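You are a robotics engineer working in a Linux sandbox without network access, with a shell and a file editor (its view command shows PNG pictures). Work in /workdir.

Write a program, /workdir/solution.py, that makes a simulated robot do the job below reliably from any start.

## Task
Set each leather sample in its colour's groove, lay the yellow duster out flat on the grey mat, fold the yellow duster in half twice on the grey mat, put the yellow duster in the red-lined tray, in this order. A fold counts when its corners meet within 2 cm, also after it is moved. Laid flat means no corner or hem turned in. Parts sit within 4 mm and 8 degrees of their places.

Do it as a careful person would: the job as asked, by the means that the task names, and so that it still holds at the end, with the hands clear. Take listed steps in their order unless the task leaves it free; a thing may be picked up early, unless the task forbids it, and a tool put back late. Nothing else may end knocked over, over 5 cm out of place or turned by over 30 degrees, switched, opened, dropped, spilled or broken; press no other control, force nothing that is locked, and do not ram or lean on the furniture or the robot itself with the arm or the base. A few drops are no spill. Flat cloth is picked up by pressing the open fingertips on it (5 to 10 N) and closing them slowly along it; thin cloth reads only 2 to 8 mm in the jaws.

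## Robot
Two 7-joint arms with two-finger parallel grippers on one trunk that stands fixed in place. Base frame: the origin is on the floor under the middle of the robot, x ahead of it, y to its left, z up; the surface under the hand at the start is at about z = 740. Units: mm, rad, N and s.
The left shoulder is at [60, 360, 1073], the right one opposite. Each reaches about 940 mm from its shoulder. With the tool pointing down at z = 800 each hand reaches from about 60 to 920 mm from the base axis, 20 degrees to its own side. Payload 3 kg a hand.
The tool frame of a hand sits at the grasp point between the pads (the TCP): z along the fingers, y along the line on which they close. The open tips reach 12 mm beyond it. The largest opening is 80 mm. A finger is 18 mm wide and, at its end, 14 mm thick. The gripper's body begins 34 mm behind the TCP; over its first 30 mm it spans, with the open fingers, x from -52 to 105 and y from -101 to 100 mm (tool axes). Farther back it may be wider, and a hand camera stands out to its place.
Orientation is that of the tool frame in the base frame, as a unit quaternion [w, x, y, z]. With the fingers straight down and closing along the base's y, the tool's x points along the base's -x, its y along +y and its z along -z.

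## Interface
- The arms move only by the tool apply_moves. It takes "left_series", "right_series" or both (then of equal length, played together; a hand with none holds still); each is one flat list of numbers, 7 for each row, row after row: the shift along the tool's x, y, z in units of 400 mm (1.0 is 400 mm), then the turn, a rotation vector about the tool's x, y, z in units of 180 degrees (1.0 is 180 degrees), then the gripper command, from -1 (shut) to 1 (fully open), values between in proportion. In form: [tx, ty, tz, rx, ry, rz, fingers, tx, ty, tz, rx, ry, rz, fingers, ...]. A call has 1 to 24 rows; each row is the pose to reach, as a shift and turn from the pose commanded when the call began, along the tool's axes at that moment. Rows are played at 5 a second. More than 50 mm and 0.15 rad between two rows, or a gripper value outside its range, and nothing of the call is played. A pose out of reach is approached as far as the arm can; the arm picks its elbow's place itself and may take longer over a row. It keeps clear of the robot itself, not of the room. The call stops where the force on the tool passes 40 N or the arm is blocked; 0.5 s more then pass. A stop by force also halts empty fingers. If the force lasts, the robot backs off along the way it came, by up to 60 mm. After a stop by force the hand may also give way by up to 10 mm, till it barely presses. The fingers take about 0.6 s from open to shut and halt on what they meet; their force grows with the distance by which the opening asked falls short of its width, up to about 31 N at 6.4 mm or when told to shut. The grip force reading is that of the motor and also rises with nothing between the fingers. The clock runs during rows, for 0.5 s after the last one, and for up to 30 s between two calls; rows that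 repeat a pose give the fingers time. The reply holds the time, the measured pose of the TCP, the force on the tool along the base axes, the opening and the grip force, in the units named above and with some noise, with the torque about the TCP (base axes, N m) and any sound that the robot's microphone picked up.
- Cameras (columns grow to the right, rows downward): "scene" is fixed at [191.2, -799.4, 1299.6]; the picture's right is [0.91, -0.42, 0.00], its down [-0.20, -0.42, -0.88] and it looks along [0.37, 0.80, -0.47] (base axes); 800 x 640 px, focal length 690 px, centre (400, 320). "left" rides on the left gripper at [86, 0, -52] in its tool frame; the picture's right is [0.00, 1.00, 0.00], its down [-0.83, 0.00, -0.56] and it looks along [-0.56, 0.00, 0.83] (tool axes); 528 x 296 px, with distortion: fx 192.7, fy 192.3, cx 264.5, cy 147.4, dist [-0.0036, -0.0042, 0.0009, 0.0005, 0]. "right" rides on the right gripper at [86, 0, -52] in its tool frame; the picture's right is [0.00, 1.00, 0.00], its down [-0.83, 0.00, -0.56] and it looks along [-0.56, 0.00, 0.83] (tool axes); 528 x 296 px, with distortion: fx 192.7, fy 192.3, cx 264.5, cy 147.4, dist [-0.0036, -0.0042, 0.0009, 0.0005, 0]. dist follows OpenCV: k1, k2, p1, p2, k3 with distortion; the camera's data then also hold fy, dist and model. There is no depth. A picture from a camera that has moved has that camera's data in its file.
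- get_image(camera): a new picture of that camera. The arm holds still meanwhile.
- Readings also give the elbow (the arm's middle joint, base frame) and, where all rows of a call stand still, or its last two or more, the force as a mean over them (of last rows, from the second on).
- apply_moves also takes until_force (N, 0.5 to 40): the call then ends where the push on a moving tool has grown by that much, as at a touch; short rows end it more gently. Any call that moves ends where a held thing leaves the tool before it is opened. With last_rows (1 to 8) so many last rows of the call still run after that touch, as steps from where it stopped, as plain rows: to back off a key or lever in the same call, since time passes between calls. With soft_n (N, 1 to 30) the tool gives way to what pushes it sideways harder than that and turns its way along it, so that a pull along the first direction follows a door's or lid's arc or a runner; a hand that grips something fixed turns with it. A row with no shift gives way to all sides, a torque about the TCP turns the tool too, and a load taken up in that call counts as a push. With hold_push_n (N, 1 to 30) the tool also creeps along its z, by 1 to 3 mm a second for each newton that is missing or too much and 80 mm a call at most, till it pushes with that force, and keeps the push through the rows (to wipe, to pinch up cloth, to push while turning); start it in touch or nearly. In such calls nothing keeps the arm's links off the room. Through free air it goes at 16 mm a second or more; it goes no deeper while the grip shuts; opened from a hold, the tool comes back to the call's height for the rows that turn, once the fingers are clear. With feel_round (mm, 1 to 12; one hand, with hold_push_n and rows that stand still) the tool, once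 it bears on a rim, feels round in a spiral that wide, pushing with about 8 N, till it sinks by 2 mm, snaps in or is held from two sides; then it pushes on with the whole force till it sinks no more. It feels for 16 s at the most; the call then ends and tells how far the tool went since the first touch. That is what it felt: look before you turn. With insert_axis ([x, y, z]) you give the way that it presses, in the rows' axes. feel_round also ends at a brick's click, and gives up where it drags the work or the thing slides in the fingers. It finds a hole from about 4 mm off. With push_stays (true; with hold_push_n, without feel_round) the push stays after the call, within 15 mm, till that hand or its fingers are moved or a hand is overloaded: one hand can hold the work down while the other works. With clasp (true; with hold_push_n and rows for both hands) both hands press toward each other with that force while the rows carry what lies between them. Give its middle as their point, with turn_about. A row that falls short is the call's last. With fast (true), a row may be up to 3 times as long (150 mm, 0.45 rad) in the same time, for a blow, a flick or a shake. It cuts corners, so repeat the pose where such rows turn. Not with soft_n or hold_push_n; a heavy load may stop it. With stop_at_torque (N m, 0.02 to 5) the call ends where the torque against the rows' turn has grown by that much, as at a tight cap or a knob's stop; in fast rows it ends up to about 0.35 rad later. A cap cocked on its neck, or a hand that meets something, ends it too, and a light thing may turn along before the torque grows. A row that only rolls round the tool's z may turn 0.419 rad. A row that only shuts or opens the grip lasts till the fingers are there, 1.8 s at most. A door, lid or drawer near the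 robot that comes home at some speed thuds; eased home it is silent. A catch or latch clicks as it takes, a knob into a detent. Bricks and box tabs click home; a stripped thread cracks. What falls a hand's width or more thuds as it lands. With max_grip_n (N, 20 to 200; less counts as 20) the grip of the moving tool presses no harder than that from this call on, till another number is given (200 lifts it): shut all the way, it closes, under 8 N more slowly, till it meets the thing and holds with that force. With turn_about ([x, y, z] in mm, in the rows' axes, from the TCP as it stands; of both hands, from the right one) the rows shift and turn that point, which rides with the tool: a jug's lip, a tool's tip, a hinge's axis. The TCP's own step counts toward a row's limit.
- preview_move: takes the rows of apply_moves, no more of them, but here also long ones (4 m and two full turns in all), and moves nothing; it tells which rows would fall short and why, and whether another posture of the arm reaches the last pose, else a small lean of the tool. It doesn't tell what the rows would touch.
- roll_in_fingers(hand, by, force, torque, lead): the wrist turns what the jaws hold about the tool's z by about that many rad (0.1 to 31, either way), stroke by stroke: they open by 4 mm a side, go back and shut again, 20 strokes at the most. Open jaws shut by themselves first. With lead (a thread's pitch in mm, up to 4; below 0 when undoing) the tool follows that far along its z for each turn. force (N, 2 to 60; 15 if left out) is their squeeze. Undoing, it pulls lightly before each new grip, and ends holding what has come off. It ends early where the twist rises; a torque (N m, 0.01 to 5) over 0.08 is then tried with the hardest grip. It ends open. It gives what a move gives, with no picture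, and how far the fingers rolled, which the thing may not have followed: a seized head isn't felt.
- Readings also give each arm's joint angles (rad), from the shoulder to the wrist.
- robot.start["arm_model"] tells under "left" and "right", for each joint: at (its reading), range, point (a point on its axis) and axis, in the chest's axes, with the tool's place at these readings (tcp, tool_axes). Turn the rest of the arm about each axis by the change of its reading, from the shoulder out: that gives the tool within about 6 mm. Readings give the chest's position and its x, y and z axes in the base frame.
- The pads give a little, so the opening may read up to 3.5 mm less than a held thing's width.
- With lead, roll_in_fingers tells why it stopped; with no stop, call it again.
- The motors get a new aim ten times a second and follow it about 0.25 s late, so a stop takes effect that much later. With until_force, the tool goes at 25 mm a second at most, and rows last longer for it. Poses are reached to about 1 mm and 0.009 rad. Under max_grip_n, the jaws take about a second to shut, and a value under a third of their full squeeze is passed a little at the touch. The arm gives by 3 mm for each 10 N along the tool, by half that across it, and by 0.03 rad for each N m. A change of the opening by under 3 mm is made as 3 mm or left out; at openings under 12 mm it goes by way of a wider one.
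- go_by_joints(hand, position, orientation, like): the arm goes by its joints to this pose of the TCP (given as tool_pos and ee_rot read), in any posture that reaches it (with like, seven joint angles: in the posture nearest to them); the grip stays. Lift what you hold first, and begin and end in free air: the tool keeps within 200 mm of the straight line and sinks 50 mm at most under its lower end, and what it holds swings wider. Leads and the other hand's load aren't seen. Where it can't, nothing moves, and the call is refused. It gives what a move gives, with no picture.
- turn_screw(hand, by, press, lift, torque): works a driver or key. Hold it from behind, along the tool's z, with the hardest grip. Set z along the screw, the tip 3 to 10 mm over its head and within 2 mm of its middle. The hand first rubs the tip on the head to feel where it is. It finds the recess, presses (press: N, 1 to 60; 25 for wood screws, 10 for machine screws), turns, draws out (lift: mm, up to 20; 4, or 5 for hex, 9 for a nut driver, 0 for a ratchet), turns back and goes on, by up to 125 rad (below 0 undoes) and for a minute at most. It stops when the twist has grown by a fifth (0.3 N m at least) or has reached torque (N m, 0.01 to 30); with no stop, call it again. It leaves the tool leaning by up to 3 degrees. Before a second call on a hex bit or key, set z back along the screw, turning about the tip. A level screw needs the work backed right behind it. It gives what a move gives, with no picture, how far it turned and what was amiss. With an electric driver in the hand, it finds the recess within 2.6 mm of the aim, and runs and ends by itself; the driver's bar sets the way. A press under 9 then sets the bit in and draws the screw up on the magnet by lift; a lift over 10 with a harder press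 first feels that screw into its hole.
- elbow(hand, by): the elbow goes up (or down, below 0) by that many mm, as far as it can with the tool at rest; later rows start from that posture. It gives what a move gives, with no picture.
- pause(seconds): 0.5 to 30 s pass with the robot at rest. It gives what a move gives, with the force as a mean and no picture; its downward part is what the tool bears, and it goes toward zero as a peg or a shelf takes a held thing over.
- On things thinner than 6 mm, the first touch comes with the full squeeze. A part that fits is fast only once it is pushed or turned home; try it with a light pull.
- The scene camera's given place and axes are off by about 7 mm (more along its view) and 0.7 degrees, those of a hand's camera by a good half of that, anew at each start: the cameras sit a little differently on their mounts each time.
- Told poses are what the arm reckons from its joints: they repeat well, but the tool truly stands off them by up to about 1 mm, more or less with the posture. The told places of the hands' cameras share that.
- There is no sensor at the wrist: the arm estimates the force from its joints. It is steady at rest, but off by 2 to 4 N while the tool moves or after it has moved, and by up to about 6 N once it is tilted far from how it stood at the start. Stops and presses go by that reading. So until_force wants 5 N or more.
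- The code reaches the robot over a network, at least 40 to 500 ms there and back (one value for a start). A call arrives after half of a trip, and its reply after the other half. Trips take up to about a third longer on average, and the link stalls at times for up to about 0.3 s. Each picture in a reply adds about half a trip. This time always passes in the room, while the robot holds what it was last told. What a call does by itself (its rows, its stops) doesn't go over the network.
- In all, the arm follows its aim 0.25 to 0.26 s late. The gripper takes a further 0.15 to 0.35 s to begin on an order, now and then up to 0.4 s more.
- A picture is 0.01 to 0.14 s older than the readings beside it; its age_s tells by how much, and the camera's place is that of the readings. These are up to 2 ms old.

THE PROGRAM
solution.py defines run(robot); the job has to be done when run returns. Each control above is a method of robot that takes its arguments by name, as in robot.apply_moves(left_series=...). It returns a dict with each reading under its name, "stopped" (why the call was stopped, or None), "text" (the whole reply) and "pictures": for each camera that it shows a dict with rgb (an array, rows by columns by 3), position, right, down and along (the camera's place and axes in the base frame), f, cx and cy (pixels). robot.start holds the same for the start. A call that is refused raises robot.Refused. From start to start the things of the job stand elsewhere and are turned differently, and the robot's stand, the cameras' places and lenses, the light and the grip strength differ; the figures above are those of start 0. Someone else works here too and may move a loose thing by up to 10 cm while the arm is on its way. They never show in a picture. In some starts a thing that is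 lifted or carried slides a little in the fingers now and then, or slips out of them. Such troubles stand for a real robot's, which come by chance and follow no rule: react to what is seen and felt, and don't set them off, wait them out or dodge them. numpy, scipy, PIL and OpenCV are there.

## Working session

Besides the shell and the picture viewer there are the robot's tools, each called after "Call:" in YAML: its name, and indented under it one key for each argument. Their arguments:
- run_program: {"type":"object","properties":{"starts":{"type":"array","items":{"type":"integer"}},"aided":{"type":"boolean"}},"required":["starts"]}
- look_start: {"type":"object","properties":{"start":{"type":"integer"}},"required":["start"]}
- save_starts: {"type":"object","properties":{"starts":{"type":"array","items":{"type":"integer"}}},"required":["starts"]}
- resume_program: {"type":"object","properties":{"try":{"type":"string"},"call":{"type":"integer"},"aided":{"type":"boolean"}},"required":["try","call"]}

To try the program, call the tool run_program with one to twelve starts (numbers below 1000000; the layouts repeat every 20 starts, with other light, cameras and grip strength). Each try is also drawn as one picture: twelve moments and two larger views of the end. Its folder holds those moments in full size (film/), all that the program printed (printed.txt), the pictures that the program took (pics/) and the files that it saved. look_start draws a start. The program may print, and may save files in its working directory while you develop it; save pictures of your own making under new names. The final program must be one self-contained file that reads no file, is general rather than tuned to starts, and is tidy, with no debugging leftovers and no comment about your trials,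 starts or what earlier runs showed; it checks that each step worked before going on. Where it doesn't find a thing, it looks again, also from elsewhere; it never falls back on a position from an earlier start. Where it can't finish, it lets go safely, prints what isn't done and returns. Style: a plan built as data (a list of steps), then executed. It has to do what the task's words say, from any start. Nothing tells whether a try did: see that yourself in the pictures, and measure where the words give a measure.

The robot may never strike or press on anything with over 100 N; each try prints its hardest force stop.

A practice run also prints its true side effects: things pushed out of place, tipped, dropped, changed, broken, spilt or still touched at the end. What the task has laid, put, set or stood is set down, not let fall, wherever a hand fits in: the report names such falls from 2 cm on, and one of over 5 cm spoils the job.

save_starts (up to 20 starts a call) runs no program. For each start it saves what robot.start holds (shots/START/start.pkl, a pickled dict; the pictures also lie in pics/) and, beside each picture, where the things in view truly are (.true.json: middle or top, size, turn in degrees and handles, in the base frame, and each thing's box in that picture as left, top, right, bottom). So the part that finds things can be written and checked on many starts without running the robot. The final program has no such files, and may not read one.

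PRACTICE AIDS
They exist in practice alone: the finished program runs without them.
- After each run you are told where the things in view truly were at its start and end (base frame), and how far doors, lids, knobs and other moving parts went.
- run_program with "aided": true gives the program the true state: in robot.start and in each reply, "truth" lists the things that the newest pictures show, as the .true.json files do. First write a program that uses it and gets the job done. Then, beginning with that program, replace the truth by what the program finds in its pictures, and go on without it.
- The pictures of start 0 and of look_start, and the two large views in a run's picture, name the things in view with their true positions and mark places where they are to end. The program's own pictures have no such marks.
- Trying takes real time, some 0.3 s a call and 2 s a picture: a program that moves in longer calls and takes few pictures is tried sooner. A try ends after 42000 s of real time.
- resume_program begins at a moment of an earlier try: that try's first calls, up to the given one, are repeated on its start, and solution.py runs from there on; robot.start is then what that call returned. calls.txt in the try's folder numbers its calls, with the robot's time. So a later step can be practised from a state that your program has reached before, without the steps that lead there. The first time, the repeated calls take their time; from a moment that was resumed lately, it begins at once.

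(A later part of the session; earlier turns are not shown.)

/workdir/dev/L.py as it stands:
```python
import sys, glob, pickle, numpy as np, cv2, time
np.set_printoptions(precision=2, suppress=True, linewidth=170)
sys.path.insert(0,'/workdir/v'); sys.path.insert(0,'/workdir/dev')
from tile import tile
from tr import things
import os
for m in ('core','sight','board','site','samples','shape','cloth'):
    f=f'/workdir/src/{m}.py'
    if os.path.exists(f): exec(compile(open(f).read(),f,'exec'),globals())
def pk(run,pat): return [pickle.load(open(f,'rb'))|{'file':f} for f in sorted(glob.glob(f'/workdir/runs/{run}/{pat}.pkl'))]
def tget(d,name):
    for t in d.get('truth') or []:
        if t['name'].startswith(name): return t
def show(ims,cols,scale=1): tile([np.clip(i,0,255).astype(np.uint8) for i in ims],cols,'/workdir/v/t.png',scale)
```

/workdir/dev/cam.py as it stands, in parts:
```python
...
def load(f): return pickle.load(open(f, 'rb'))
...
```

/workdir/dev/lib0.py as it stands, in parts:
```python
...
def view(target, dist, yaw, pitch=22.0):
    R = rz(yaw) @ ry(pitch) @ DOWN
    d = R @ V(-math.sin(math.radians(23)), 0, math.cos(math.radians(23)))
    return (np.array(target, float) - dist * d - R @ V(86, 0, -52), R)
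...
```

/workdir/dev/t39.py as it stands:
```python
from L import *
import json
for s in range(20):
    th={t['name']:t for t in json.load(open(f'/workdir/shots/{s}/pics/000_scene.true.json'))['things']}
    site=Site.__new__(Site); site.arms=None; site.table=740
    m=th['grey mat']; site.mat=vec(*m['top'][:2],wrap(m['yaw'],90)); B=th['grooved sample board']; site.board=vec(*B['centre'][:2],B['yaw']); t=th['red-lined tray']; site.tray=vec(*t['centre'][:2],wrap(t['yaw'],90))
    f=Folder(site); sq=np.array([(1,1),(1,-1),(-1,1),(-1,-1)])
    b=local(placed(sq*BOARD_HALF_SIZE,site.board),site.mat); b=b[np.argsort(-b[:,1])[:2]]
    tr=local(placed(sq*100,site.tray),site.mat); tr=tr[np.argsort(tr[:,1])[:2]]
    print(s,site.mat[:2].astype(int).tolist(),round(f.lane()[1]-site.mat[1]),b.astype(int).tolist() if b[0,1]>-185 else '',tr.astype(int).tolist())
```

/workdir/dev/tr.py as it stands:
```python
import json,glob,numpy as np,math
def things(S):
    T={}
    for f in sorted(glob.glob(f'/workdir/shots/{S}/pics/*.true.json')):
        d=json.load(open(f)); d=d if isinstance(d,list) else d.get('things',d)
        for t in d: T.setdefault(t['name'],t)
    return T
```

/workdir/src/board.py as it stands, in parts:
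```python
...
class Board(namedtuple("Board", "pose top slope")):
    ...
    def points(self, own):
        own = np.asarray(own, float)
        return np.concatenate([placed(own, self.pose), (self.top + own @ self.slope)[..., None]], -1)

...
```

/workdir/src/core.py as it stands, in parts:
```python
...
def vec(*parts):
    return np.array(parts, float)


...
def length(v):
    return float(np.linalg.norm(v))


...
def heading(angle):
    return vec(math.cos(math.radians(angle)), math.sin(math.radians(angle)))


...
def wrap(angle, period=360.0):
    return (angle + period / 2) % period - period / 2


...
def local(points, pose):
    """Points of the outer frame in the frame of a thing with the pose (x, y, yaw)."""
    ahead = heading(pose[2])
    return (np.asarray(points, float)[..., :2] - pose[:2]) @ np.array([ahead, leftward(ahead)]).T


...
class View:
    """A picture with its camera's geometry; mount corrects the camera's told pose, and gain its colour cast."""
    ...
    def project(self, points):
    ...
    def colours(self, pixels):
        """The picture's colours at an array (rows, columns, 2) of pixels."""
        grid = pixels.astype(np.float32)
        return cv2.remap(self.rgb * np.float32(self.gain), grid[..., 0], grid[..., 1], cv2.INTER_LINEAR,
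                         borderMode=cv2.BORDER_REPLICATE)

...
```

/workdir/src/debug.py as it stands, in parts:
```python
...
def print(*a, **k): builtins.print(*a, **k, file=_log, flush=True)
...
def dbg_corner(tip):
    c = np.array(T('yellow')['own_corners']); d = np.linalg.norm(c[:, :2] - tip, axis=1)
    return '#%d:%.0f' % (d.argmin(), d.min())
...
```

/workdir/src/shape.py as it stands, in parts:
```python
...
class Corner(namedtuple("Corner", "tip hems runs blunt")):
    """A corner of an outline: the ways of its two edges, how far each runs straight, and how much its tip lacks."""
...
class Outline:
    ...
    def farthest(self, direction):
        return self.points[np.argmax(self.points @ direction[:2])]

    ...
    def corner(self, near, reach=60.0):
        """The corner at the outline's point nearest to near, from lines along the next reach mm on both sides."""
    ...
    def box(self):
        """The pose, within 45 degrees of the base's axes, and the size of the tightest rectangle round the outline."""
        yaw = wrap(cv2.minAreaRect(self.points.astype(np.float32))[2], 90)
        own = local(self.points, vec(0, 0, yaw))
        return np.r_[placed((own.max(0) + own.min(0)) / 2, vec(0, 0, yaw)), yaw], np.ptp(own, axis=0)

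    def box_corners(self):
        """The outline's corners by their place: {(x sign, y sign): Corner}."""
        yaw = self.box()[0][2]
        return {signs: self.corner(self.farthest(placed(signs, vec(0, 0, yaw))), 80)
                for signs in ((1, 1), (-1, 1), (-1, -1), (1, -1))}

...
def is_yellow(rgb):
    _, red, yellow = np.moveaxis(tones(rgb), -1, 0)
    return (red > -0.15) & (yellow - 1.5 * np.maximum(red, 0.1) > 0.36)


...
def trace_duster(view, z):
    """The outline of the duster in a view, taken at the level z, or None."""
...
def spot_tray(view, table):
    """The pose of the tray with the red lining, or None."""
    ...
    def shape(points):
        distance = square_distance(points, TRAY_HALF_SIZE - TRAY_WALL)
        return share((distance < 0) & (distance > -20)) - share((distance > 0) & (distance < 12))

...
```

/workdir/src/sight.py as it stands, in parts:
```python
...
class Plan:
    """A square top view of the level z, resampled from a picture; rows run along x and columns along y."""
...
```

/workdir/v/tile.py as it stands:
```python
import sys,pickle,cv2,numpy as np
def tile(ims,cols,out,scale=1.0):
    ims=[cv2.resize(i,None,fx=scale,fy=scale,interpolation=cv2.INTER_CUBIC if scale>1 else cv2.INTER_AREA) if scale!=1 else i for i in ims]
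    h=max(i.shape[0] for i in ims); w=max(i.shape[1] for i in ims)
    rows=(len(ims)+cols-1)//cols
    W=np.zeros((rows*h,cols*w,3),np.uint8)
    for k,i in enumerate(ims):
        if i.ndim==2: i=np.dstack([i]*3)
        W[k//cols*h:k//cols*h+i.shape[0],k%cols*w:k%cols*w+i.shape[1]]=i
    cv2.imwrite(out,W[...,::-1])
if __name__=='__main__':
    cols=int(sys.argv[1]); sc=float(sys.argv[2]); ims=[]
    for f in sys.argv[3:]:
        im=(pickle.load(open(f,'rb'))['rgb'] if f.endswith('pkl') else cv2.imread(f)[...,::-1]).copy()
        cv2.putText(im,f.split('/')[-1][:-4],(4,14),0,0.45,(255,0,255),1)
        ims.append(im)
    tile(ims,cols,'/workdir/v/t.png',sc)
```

View /workdir/v/t.png

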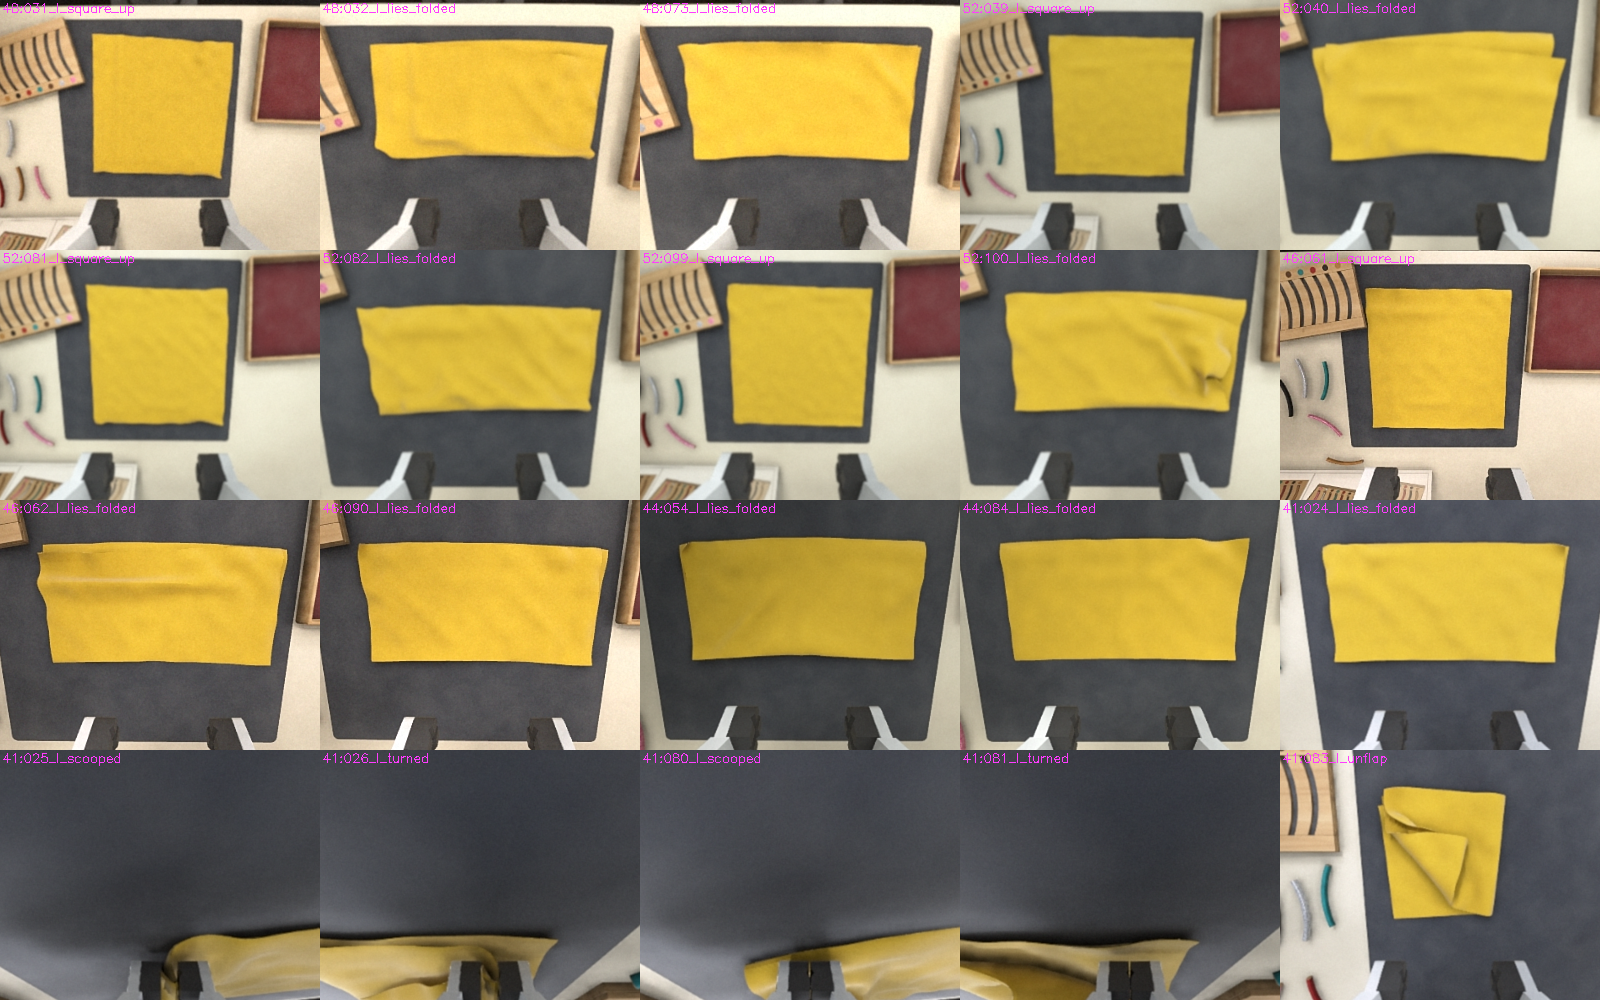

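```bash
cd /workdir; grep -ho "SHORT.*" runs/111*/log.txt | sed 's/array//g; s/ \+/ /g' | cut -c1-520; cd dev; python3 t39.py; ls; python3 -c "
import pickle
s=pickle.load(open('/workdir/shots/0/start.pkl','rb'))
for j in s['arm_model']['left']['joints'] if 'joints' in s['arm_model']['left'] else s['arm_model']['left'].items(): print(j)
"
```

```text
SHORT [('left', ([ 461., -133., 768., -38., -6., 0., 40.]), ([ 564., -77., 1031.]), [0.518, 0.62, 0.199, 1.257, 0.087, 1.559, 0.607])] left hand out of reach, approached as far as the arm can: row 1 (row 1: the arm would meet the other arm; short by 4.0 mm and 0.017 rad) left joints allow a turn about the tool's z of: [4.363, -1.222]
SHORT [('left', ([400., -58., 768., -27., -6., 0., 40.]), ([ 509., -14., 1024.]), [0.424, 0.325, 0.241, 1.735, 0.115, 1.368, 0.559])] left hand out of reach, approached as far as the arm can: row 2 (row 2: the arm would meet the other arm; short by 32.0 mm and 0.07 rad) left joints allow a turn about the tool's z of: [2.443, 0.0]
SHORT [('right', ([ 648., 30., 1063., 0., 18., 0., 44.]), ([ 634., -18., 1042.]), [2.855, -1.14, -1.635, 1.288, -0.997, 1.773, 0.803])] right hand out of reach, approached as far as the arm can: row 13 (row 13: joint 1 at its end (1 is at the shoulder); short by 25.0 mm and 0.122 rad) right joints allow a turn about the tool's z of: [
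SHORT [('right', ([ 648., 30., 1063., 0., 18., 0., 44.]), ([ 634., -16., 1041.]), [2.861, -1.18, -1.595, 1.276, -1.038, 1.806, 0.813])] right hand out of reach, approached as far as the arm can: row 13 (row 13: joint 1 at its end (1 is at the shoulder); short by 26.0 mm and 0.122 rad) right joints allow a turn about the tool's z of: [
SHORT [('right', ([431., -32., 765., 1., -16., 0., 0.]), ([432., -8., 777.]), [0.702, 0.475, -0.021, 2.344, -1.051, 0.19, 1.689]), ('left', ([ 533., -19., 765., -179., -16., 0., 0.]), ([531., 10., 783.]), [0.977, 0.724, -0.407, 1.836, 0.555, 0.942, -2.889])] left hand out of reach, approached as far as the arm can: row 10 (row 10: the arm would meet the other arm; short by 9.0 mm and 0.0 rad) left joints allow a turn about the tool's z of: [0.524, -3.491]
0 [517, 60] -11  [[14, 202], [-185, 209]]
1 [567, 60] -11  [[3, 230], [-197, 230]]
2 [517, 10] 19 [[-173, -145], [-47, -165]] [[14, 197], [-185, 204]]
3 [567, 10] -6  [[-179, 205], [20, 212]]
4 [517, -140] 9  [[18, 223], [-182, 223]]
5 [567, 10] 33 [[-179, -118], [-53, -138]] [[-177, 197], [22, 204]]
6 [467, -90] 30 [[-75, -119], [-202, -141]] [[18, 194], [-181, 197]]
7 [467, 10] -6  [[8, 222], [-191, 225]]
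8 [617, 10] 34 [[-76, -96], [-197, -138]] [[13, 227], [-186, 230]]
9 [467, 10] -6  [[18, 196], [-181, 199]]
10 [467, 10] -6  [[1, 215], [-199, 215]]
11 [517, -40] -1  [[1, 231], [-199, 231]]
12 [467, 60] 34 [[-76, -98], [-198, -135]] [[-186, 213], [12, 227]]
13 [467, -40] 32 [[-153, -128], [-29, -161]] [[-5, 206], [-204, 220]]
14 [567, -90] 4  [[9, 197], [-190, 200]]
15 [567, -90] 4  [[13, 233], [-187, 233]]
16 [567, -40] -1  [[-3, 206], [-202, 230]]
17 [567, 10] 34 [[-83, -103], [-204, -145]] [[-176, 208], [22, 226]]
18 [567, -40] -1  [[-188, 225], [11, 228]]
19 [517, 60] -11  [[22, 210], [-178, 210]]
L.py
M031.pkl
build.sh
cal.py
cam.py
cn.py
col.pkl
e1.py
e10.py
e11.py
e12.py
e13.py
e14.py
e15.py
e16.py
e17.py
e18.py
e19.py
e2.py
e20.py
e21.py
e22.py
e3.py
e4.py
e5.py
e6.py
e7.py
e8.py
e9.py
ed.py
hs.sh
hv.py
hz.py
lay.py
lib0.py
pg.py
pv.py
rg.py
rs.py
sc.py
sv.py
t1.py
t10.py
t11.py
t12.py
t13.py
t14.py
t15.py
t16.py
t17.py
t18.py
t19.py
t2.py
t20.py
t21.py
t22.py
t23.py
t24.py
t25.py
t26.py
t27.py
t28.py
t29.py
t3.py
t30.py
t31.py
t32.py
t33.py
t34.py
t35.py
t36.py
t37.py
t38.py
t39.py
t4.py
t5.py
t6.py
t7.py
t8.py
t9.py
tr.py
zz.py
('at', [0.23283, -0.16214, 0.09634, 2.38325, 0.02147, 0.92206, 0.31521])
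('range', [[-2.86234, 2.86234], [-1.72788, 1.72788], [-2.86234, 2.86234], [0.10472, 3.03687], [-2.86234, 2.86234], [-0.57596, 3.12414], [-3.64774, 2.07694]])
('point', [[60.0, 360.0, 0.0], [60.0, 360.0, 0.0], [10.3, 371.8, 311.9], [87.4, 345.4, 325.1], [424.7, 233.3, 158.1], [424.7, 233.3, 158.1], [508.1, 206.0, 50.9]])
('axis', [[0.0, 0.0, -1.0], [0.2308, 0.973, 0.0], [0.1571, -0.0373, -0.9869], [0.322, 0.9466, 0.0155], [-0.7561, 0.2473, 0.6059], [0.3097, 0.9508, -0.0016], [0.0025, 0.0008, 1.0]])
('slides', [False, False, False, False, False, False, False])
('tcp', [507.9, 205.9, -49.1])
('tool_axes', [[-1.0, -0.0004, 0.0025], [-0.0004, 1.0, -0.0008], [-0.0025, -0.0008, -1.0]])
```

```bash
cd /workdir/dev; sed -n '/^class Plan/,/def point/p' ../src/sight.py; cat > t40.py <<'E'
from L import *
a=[]
for run in sys.argv[1:]:
  for d in pk(run,'*_close'):
    v=View(d,d['mount'],d['gain']); c=np.array(tget(d,'yellow')['own_corners'])
    p=Plan(v,v.eye[:2]+(15,15),110,747,0.5); im=p.rgb.copy()
    g=im.mean(-1); m=np.median(g[120:,120:]); im=np.clip((im/m*150-60)*1.5,0,255).astype(np.uint8).copy()
    for k in c:
        q=((k[:2]-p.origin)/0.5); cv2.circle(im,(int(q[1]),int(q[0])),2,(255,0,0) if k[2]==c[:,2].max() else (0,0,255),-1)
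    cv2.putText(im,d['file'].split('/')[-2][9:]+':'+d['file'].split('/')[-1][:3],(2,12),0,0.42,(255,60,255),1); a.append(im)
show(a,7)
E
python3 t40.py '111*'
```

```text
class Plan:
    """A square top view of the level z, resampled from a picture; rows run along x and columns along y."""

    def __init__(self, view, middle, size, z, scale):
        self.scale = scale
        steps = np.arange(-size / 2, size / 2, scale)
        self.origin = np.asarray(middle[:2], float) + steps[0]
        self.xy = np.stack(np.meshgrid(middle[0] + steps, middle[1] + steps, indexing="ij"), -1)
        pixels = view.project(np.dstack([self.xy, np.full(self.xy.shape[:2], z)]))
        self.seen = view.shows(pixels)
        self.rgb = view.colours(pixels)

    def point(self, cell):
```

View /workdir/v/t.png

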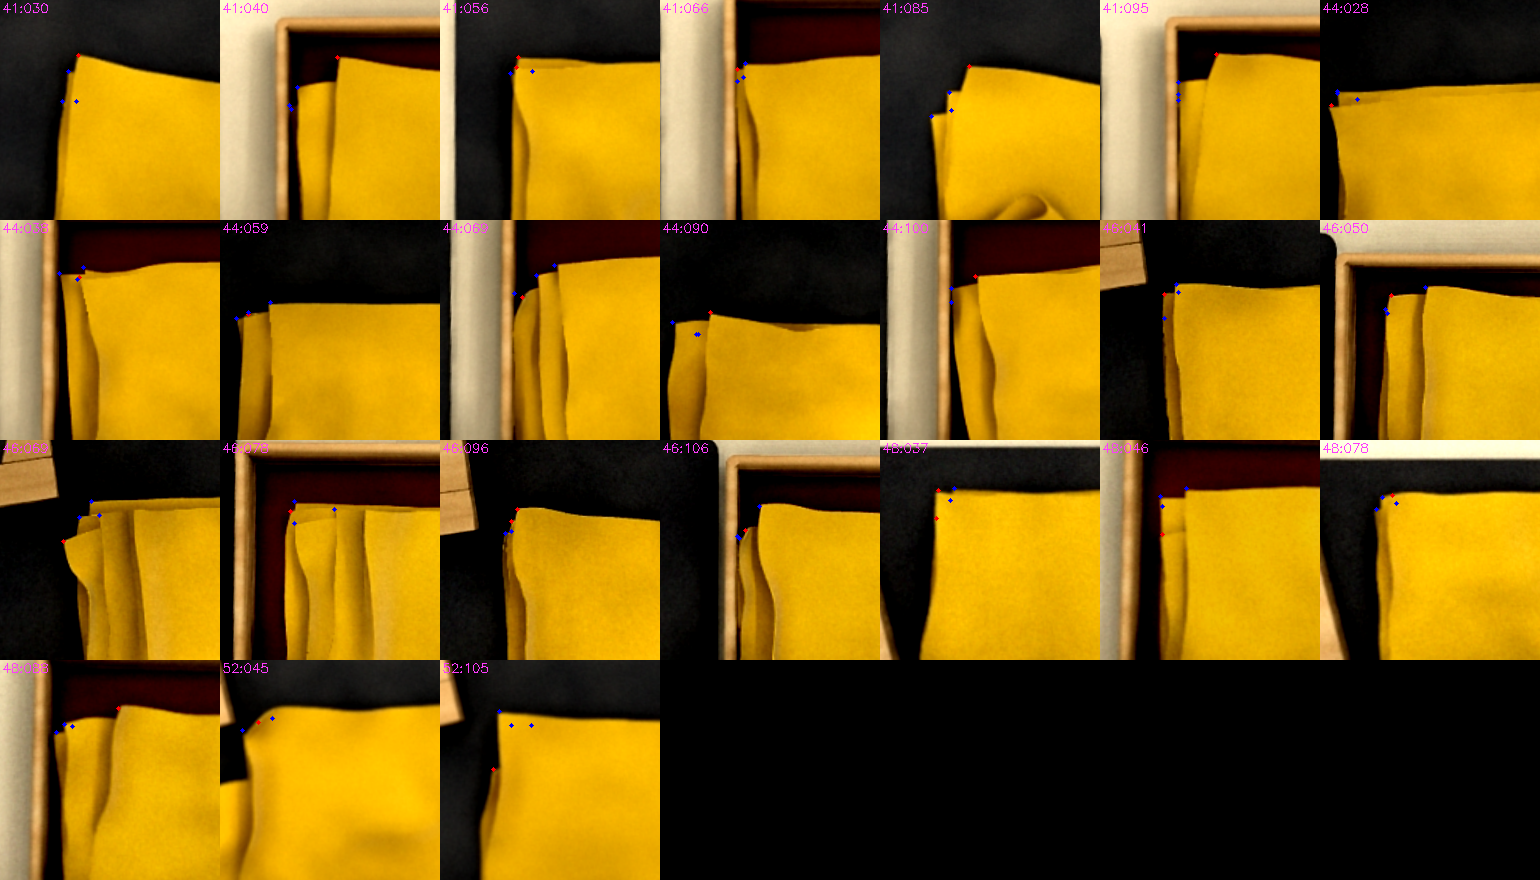

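```bash
cd /workdir/dev; cat > t41.py <<'E'
from L import *
def setback(o, place, axis, thr):
    yaw=o.box()[0][2]; tip=o.box_corners()[place].tip
    ways=-np.array(place)[:,None]*np.array([heading(yaw),heading(yaw+90)])
    inward,along=ways[axis],ways[1-axis]
    near=o.points[np.linalg.norm(o.points-tip,axis=1)<50]
    tip=(near@inward).min()*inward+(near@along).min()*along
    ds,ls=np.arange(-6,45,0.5),np.arange(-6,50,0.5)
    xy=tip+ls[:,None,None]*along+ds[:,None]*inward
    rgb=o.view.colours(o.view.project(np.dstack([xy,np.full(xy.shape[:2],o.z)])))
    inside=ndimage.distance_transform_edt(is_yellow(rgb))*0.5>5
    light=np.log(rgb[...,:2].mean(-1)+8)
    rise=ndimage.gaussian_filter(light,(3,2),order=(0,1))*2
    steps=inside&(rise>thr)&(rise==ndimage.maximum_filter1d(rise,9,axis=1))
    rows=(ls>10)&(ls<36)
    return np.median((steps*ds).max(1)[rows])
pat=sys.argv[2]
for d in pk(sys.argv[1],pat):
    v=View(d,d['mount'],d['gain']); c=np.array(tget(d,'yellow')['own_corners'])
    o=trace_duster(v,746)
    if pat=='*close':
        tip=o.corner(o.farthest(vec(-1,-1)),60).tip
        o.box=lambda:(vec(0,0,0),0); o.box_corners=lambda:{(-1,-1):Corner(tip,0,0,0)}
    elif (o.cover>0.35)!=(sys.argv[3]=='1'): continue
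    s=d['file'].split('/')[-2][9:]+':'+d['file'].split('/')[-1][:3]
    for place in [(-1,-1)]+[(-1,1)]*(o.cover>0.35):
        tip=o.box_corners()[place].tip; k=c[np.linalg.norm(c[:,:2]-tip,axis=1)<90]
        if len(k)==2: k=k[np.argsort(k[:,2])]; s+=' true %3d %3d'%tuple((k[1]-k[0])[:2]*-np.array(place))
        else: s+=' ptp %3d %3d'%tuple(np.ptp(k[:,:2],axis=0))
        s+=' |'+' /'.join('%3d %3d'%(setback(o,place,0,t),setback(o,place,1,t)) for t in (0.008,0.013,0.02))
    print(s)
E
python3 t41.py '111*' '*close'; python3 t41.py '111*' '*lies_folded' 1;  python3 t41.py '111*' '*lies_folded' 2
```

```text
41:030 ptp  23   8 |  0   0 /  0   0 /  0   0
41:040 ptp  26  24 |  0  19 /  0  19 /  0  19
41:056 ptp   8  11 |  4   0 /  4   0 /  4   0
41:066 ptp   9   4 |  0   6 /  0   6 /  0   6
41:085 ptp  25  19 | 10   6 /  0   0 /  0   0
41:095 ptp  23  19 | 11  13 /  0  13 /  0   0
44:028 ptp   7  13 |  8   0 /  8   0 /  8   0
44:038 ptp   6  12 |  0  12 /  0  12 /  0  12
44:059 ptp   8  17 | 10  15 /  0  15 /  0  15
44:069 ptp  16  20 |  0  24 /  0  24 /  0  24
44:090 ptp  11  19 |  0  19 /  0  19 /  0  19
44:100 ptp  13  12 |  0  15 /  0  15 /  0  15
46:041 ptp  17   7 |  0  17 /  0   5 /  0   5
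46:050 ptp  13  20 |  0  20 /  0  20 /  0  20
46:069 ptp  20  18 | 36  35 /  7  35 /  7  35
46:078 ptp  11  22 |  7  40 /  6  40 /  6  40
46:096 ptp  12   6 | 11   5 /  0   0 /  0   0
46:106 ptp  16  11 |  0  10 /  0  10 /  0  10
48:037 ptp  15   9 |  0   0 /  0   0 /  0   0
48:046 ptp  23  13 |  0  12 /  0  12 /  0  12
48:078 ptp   7  10 |  0   6 /  0   6 /  0   6
48:088 ptp  12  31 |  0  37 /  0  28 /  0  28
52:045 ptp  38  40 |  0  21 /  0   0 /  0   0
52:105 ptp  29  19 |  0   0 /  0   0 /  0   0
41:024 true  -1   5 |  0   0 /  0   0 /  0   0 true   4  12 |  0   0 /  0   0 /  0   0
41:051 true  -3  -4 |  0   0 /  0   0 /  0   0 true   2  -6 |  0   0 /  0   0 /  0   0
41:079 true   0  -6 |  0   0 /  0   0 /  0   0 true   0  10 | 15   8 /  0   0 /  0   0
44:023 true   3   9 |  0   0 /  0   0 /  0   0 true   0   9 |  0   0 /  0   0 /  0   0
44:054 true   4  15 |  0   0 /  0   0 /  0   0 true   0  -1 |  0   0 /  0   0 /  0   0
44:084 true   0   1 |  0   0 /  0   0 /  0   0 true  -2   5 |  0   0 /  0   0 /  0   0
44:085 true  -1   1 |  0   0 /  0   0 /  0   0 true  11  -6 | 17  11 / 16  10 /  0  10
46:034 true  21  -3 | 37  22 / 15   0 /  0   0 true   2  -9 |  0   6 /  0   0 /  0   0
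46:035 true  19  -2 | 39  19 / 36   0 / 11   0 true   0   2 |  0  33 /  0   0 /  0   0
46:062 true  13   0 | 36  37 / 29   0 /  0   0 true  -1   8 |  0   6 /  0   5 /  0   5
46:063 true  14   1 | 40  39 / 32   0 / 29   0 true  -1   8 |  0  32 /  0  28 /  0   0
46:090 true   4   3 | 31  14 /  0   0 /  0   0 true  -1  10 |  0   6 /  0   6 /  0   6
48:032 true   3   0 |  0   0 /  0   0 /  0   0 true  19   7 | 16   0 /  0   0 /  0   0
48:073 true   2  -6 |  0   0 /  0   0 /  0   0 true   1  11 |  8   0 /  0   0 /  0   0
52:040 true  -6  17 |  0  13 /  0  13 /  0   0 true  31 -16 | 26   0 / 26   0 /  0   0
52:082 true -19 -10 |  0   0 /  0   0 /  0   0 true -16  14 |  0   0 /  0   0 /  0   0
52:100 true  -1   1 |  0   0 /  0   0 /  0   0 true  33   3 | 29   0 / 29   0 /  0   0
41:032 ptp  23   8 |  0   0 /  0   0 /  0   0
41:042 ptp  26  24 |  0  20 /  0  20 /  0  19
41:058 ptp   8  11 |  0   0 /  0   0 /  0   0
41:068 ptp   9   4 |  0   9 /  0   9 /  0   9
41:087 ptp  25  19 | 12   0 /  0   0 /  0   0
41:097 ptp  23  19 |  0   0 /  0   0 /  0   0
44:030 ptp   7  13 |  7   0 /  7   0 /  0   0
44:040 ptp   6  12 |  0  10 /  0  10 /  0  10
44:061 ptp   8  17 |  0  16 /  0  16 /  0  16
44:071 ptp  16  20 |  0  28 /  0  28 /  0  15
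44:092 ptp  11  19 |  0  18 /  0  18 /  0  18
44:102 ptp  13  12 |  0  17 /  0  17 /  0  17
46:043 ptp  17   7 | 21  15 /  0   0 /  0   0
46:052 ptp  13  20 |  0  16 /  0  16 /  0  16
46:071 ptp  20  18 | 13  30 /  0  30 /  0  30
46:080 ptp  11  22 | 10  36 /  0  36 /  0  36
46:098 ptp  12   6 |  0   5 /  0   0 /  0   0
46:108 ptp  16  11 |  0  24 /  0  12 /  0  12
48:039 ptp  15   9 |  0   0 /  0   0 /  0   0
48:048 ptp  23  13 |  0  14 /  0  13 /  0  13
48:080 ptp   7  10 |  0   0 /  0   0 /  0   0
48:090 ptp  12  31 |  0  33 /  0  26 /  0  26
52:047 ptp  38  40 |  0  25 /  0   0 /  0   0
52:054 ptp  36  34 | 11  29 /  0  29 /  0  28
52:084 ptp  18  17 | 17   0 / 17   0 / 17   0
52:085 ptp  18  17 | 18   0 / 18   0 / 17   0
52:107 ptp  29  19 |  0   0 /  0   0 /  0   0
52:114 ptp  35  18 |  0  26 /  0  18 /  0  18
```

```bash
cd /workdir/dev; cat > t42.py <<'E'
from L import *
for run in ('41','44','46','48','52'):
  tray=None
  for d in pk('111_start'+run,'*'):
    if not isinstance(d,dict): continue
    if 'find_tray' in d['file']:
        tray=spot_tray(View(d,d['mount'],d['gain']),740); t=tget(d,'red-lined'); e=t and tray is not None and (tray-(*t['centre'][:2],wrap(t['yaw'],90))).round(1)
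    if 'lies_folded' in d['file']:
        o=trace_duster(View(d,d['mount'],d['gain']),744)
        if length(o.middle-tray[:2])<80: print(run,d['file'][-22:-19],e,local(o.points,tray).min(0),local(o.points,tray).max(0), tget(d,'red-lined')['centre'], tray)
E
python3 t42.py
```

```text
41 /04 [-0.1 -1.8  1. ] [-85.84 -91.5 ] [87.97 65.61] [470.0, 390.0, 752.0] [469.95 388.25   1.  ]
41 /06 [ 0.2 -0.9  1. ] [-76.92 -98.8 ] [89.15 64.21] [470.0, 390.0, 752.0] [470.16 389.15   1.  ]
41 /09 [-0.5 -1.1  1. ] [-88.02 -98.49] [85.86 54.06] [470.0, 390.0, 752.0] [469.52 388.94   1.  ]
44 /04 [-1.7  0.6 -1. ] [-79.58 -95.15] [83.08 63.58] [435.0, 183.0, 752.0] [433.26 183.64  -1.  ]
44 /07 [-2.  -1.1  1. ] [-72.49 -97.84] [97.97 62.43] [435.0, 183.0, 752.0] [432.97 181.9    1.  ]
44 /10 [-1.4 -1.6 -1. ] [-78.89 -95.35] [96.96 76.78] [435.0, 183.0, 752.0] [433.55 181.41  -1.  ]
46 /05 [-1.9 -0.2 -1. ] [-87.12 -81.77] [73.59 70.36] [387.0, 209.0, 752.0] [385.13 208.79  -1.  ]
46 /08 [ 0.4  0.7 -1. ] [-77.91 -80.5 ] [78.04 71.4 ] [387.0, 209.0, 752.0] [387.43 209.68  -1.  ]
46 /10 [-1.8  0.1 -1. ] [ -79.94 -100.21] [86.69 56.08] [387.0, 209.0, 752.0] [385.24 209.12  -1.  ]
48 /04 [ 0.7 -0.5  0. ] [-77.18 -84.72] [85.04 68.69] [532.0, 339.0, 752.0] [532.67 338.46  -1.  ]
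48 /09 [-2.2  1.   0. ] [-75.36 -94.51] [88.28 66.14] [532.0, 339.0, 752.0] [529.76 339.99  -1.  ]
52 /05 [-0.1  1.1  1. ] [ -83.7  -105.11] [85.62 64.12] [368.0, 367.0, 752.0] [372.92 380.13   5.  ]
52 /11 [-1.1 -0.5  1. ] [ -87.61 -106.09] [87.24 53.04] [369.0, 352.0, 753.0] [365.94 368.52   5.  ]
```

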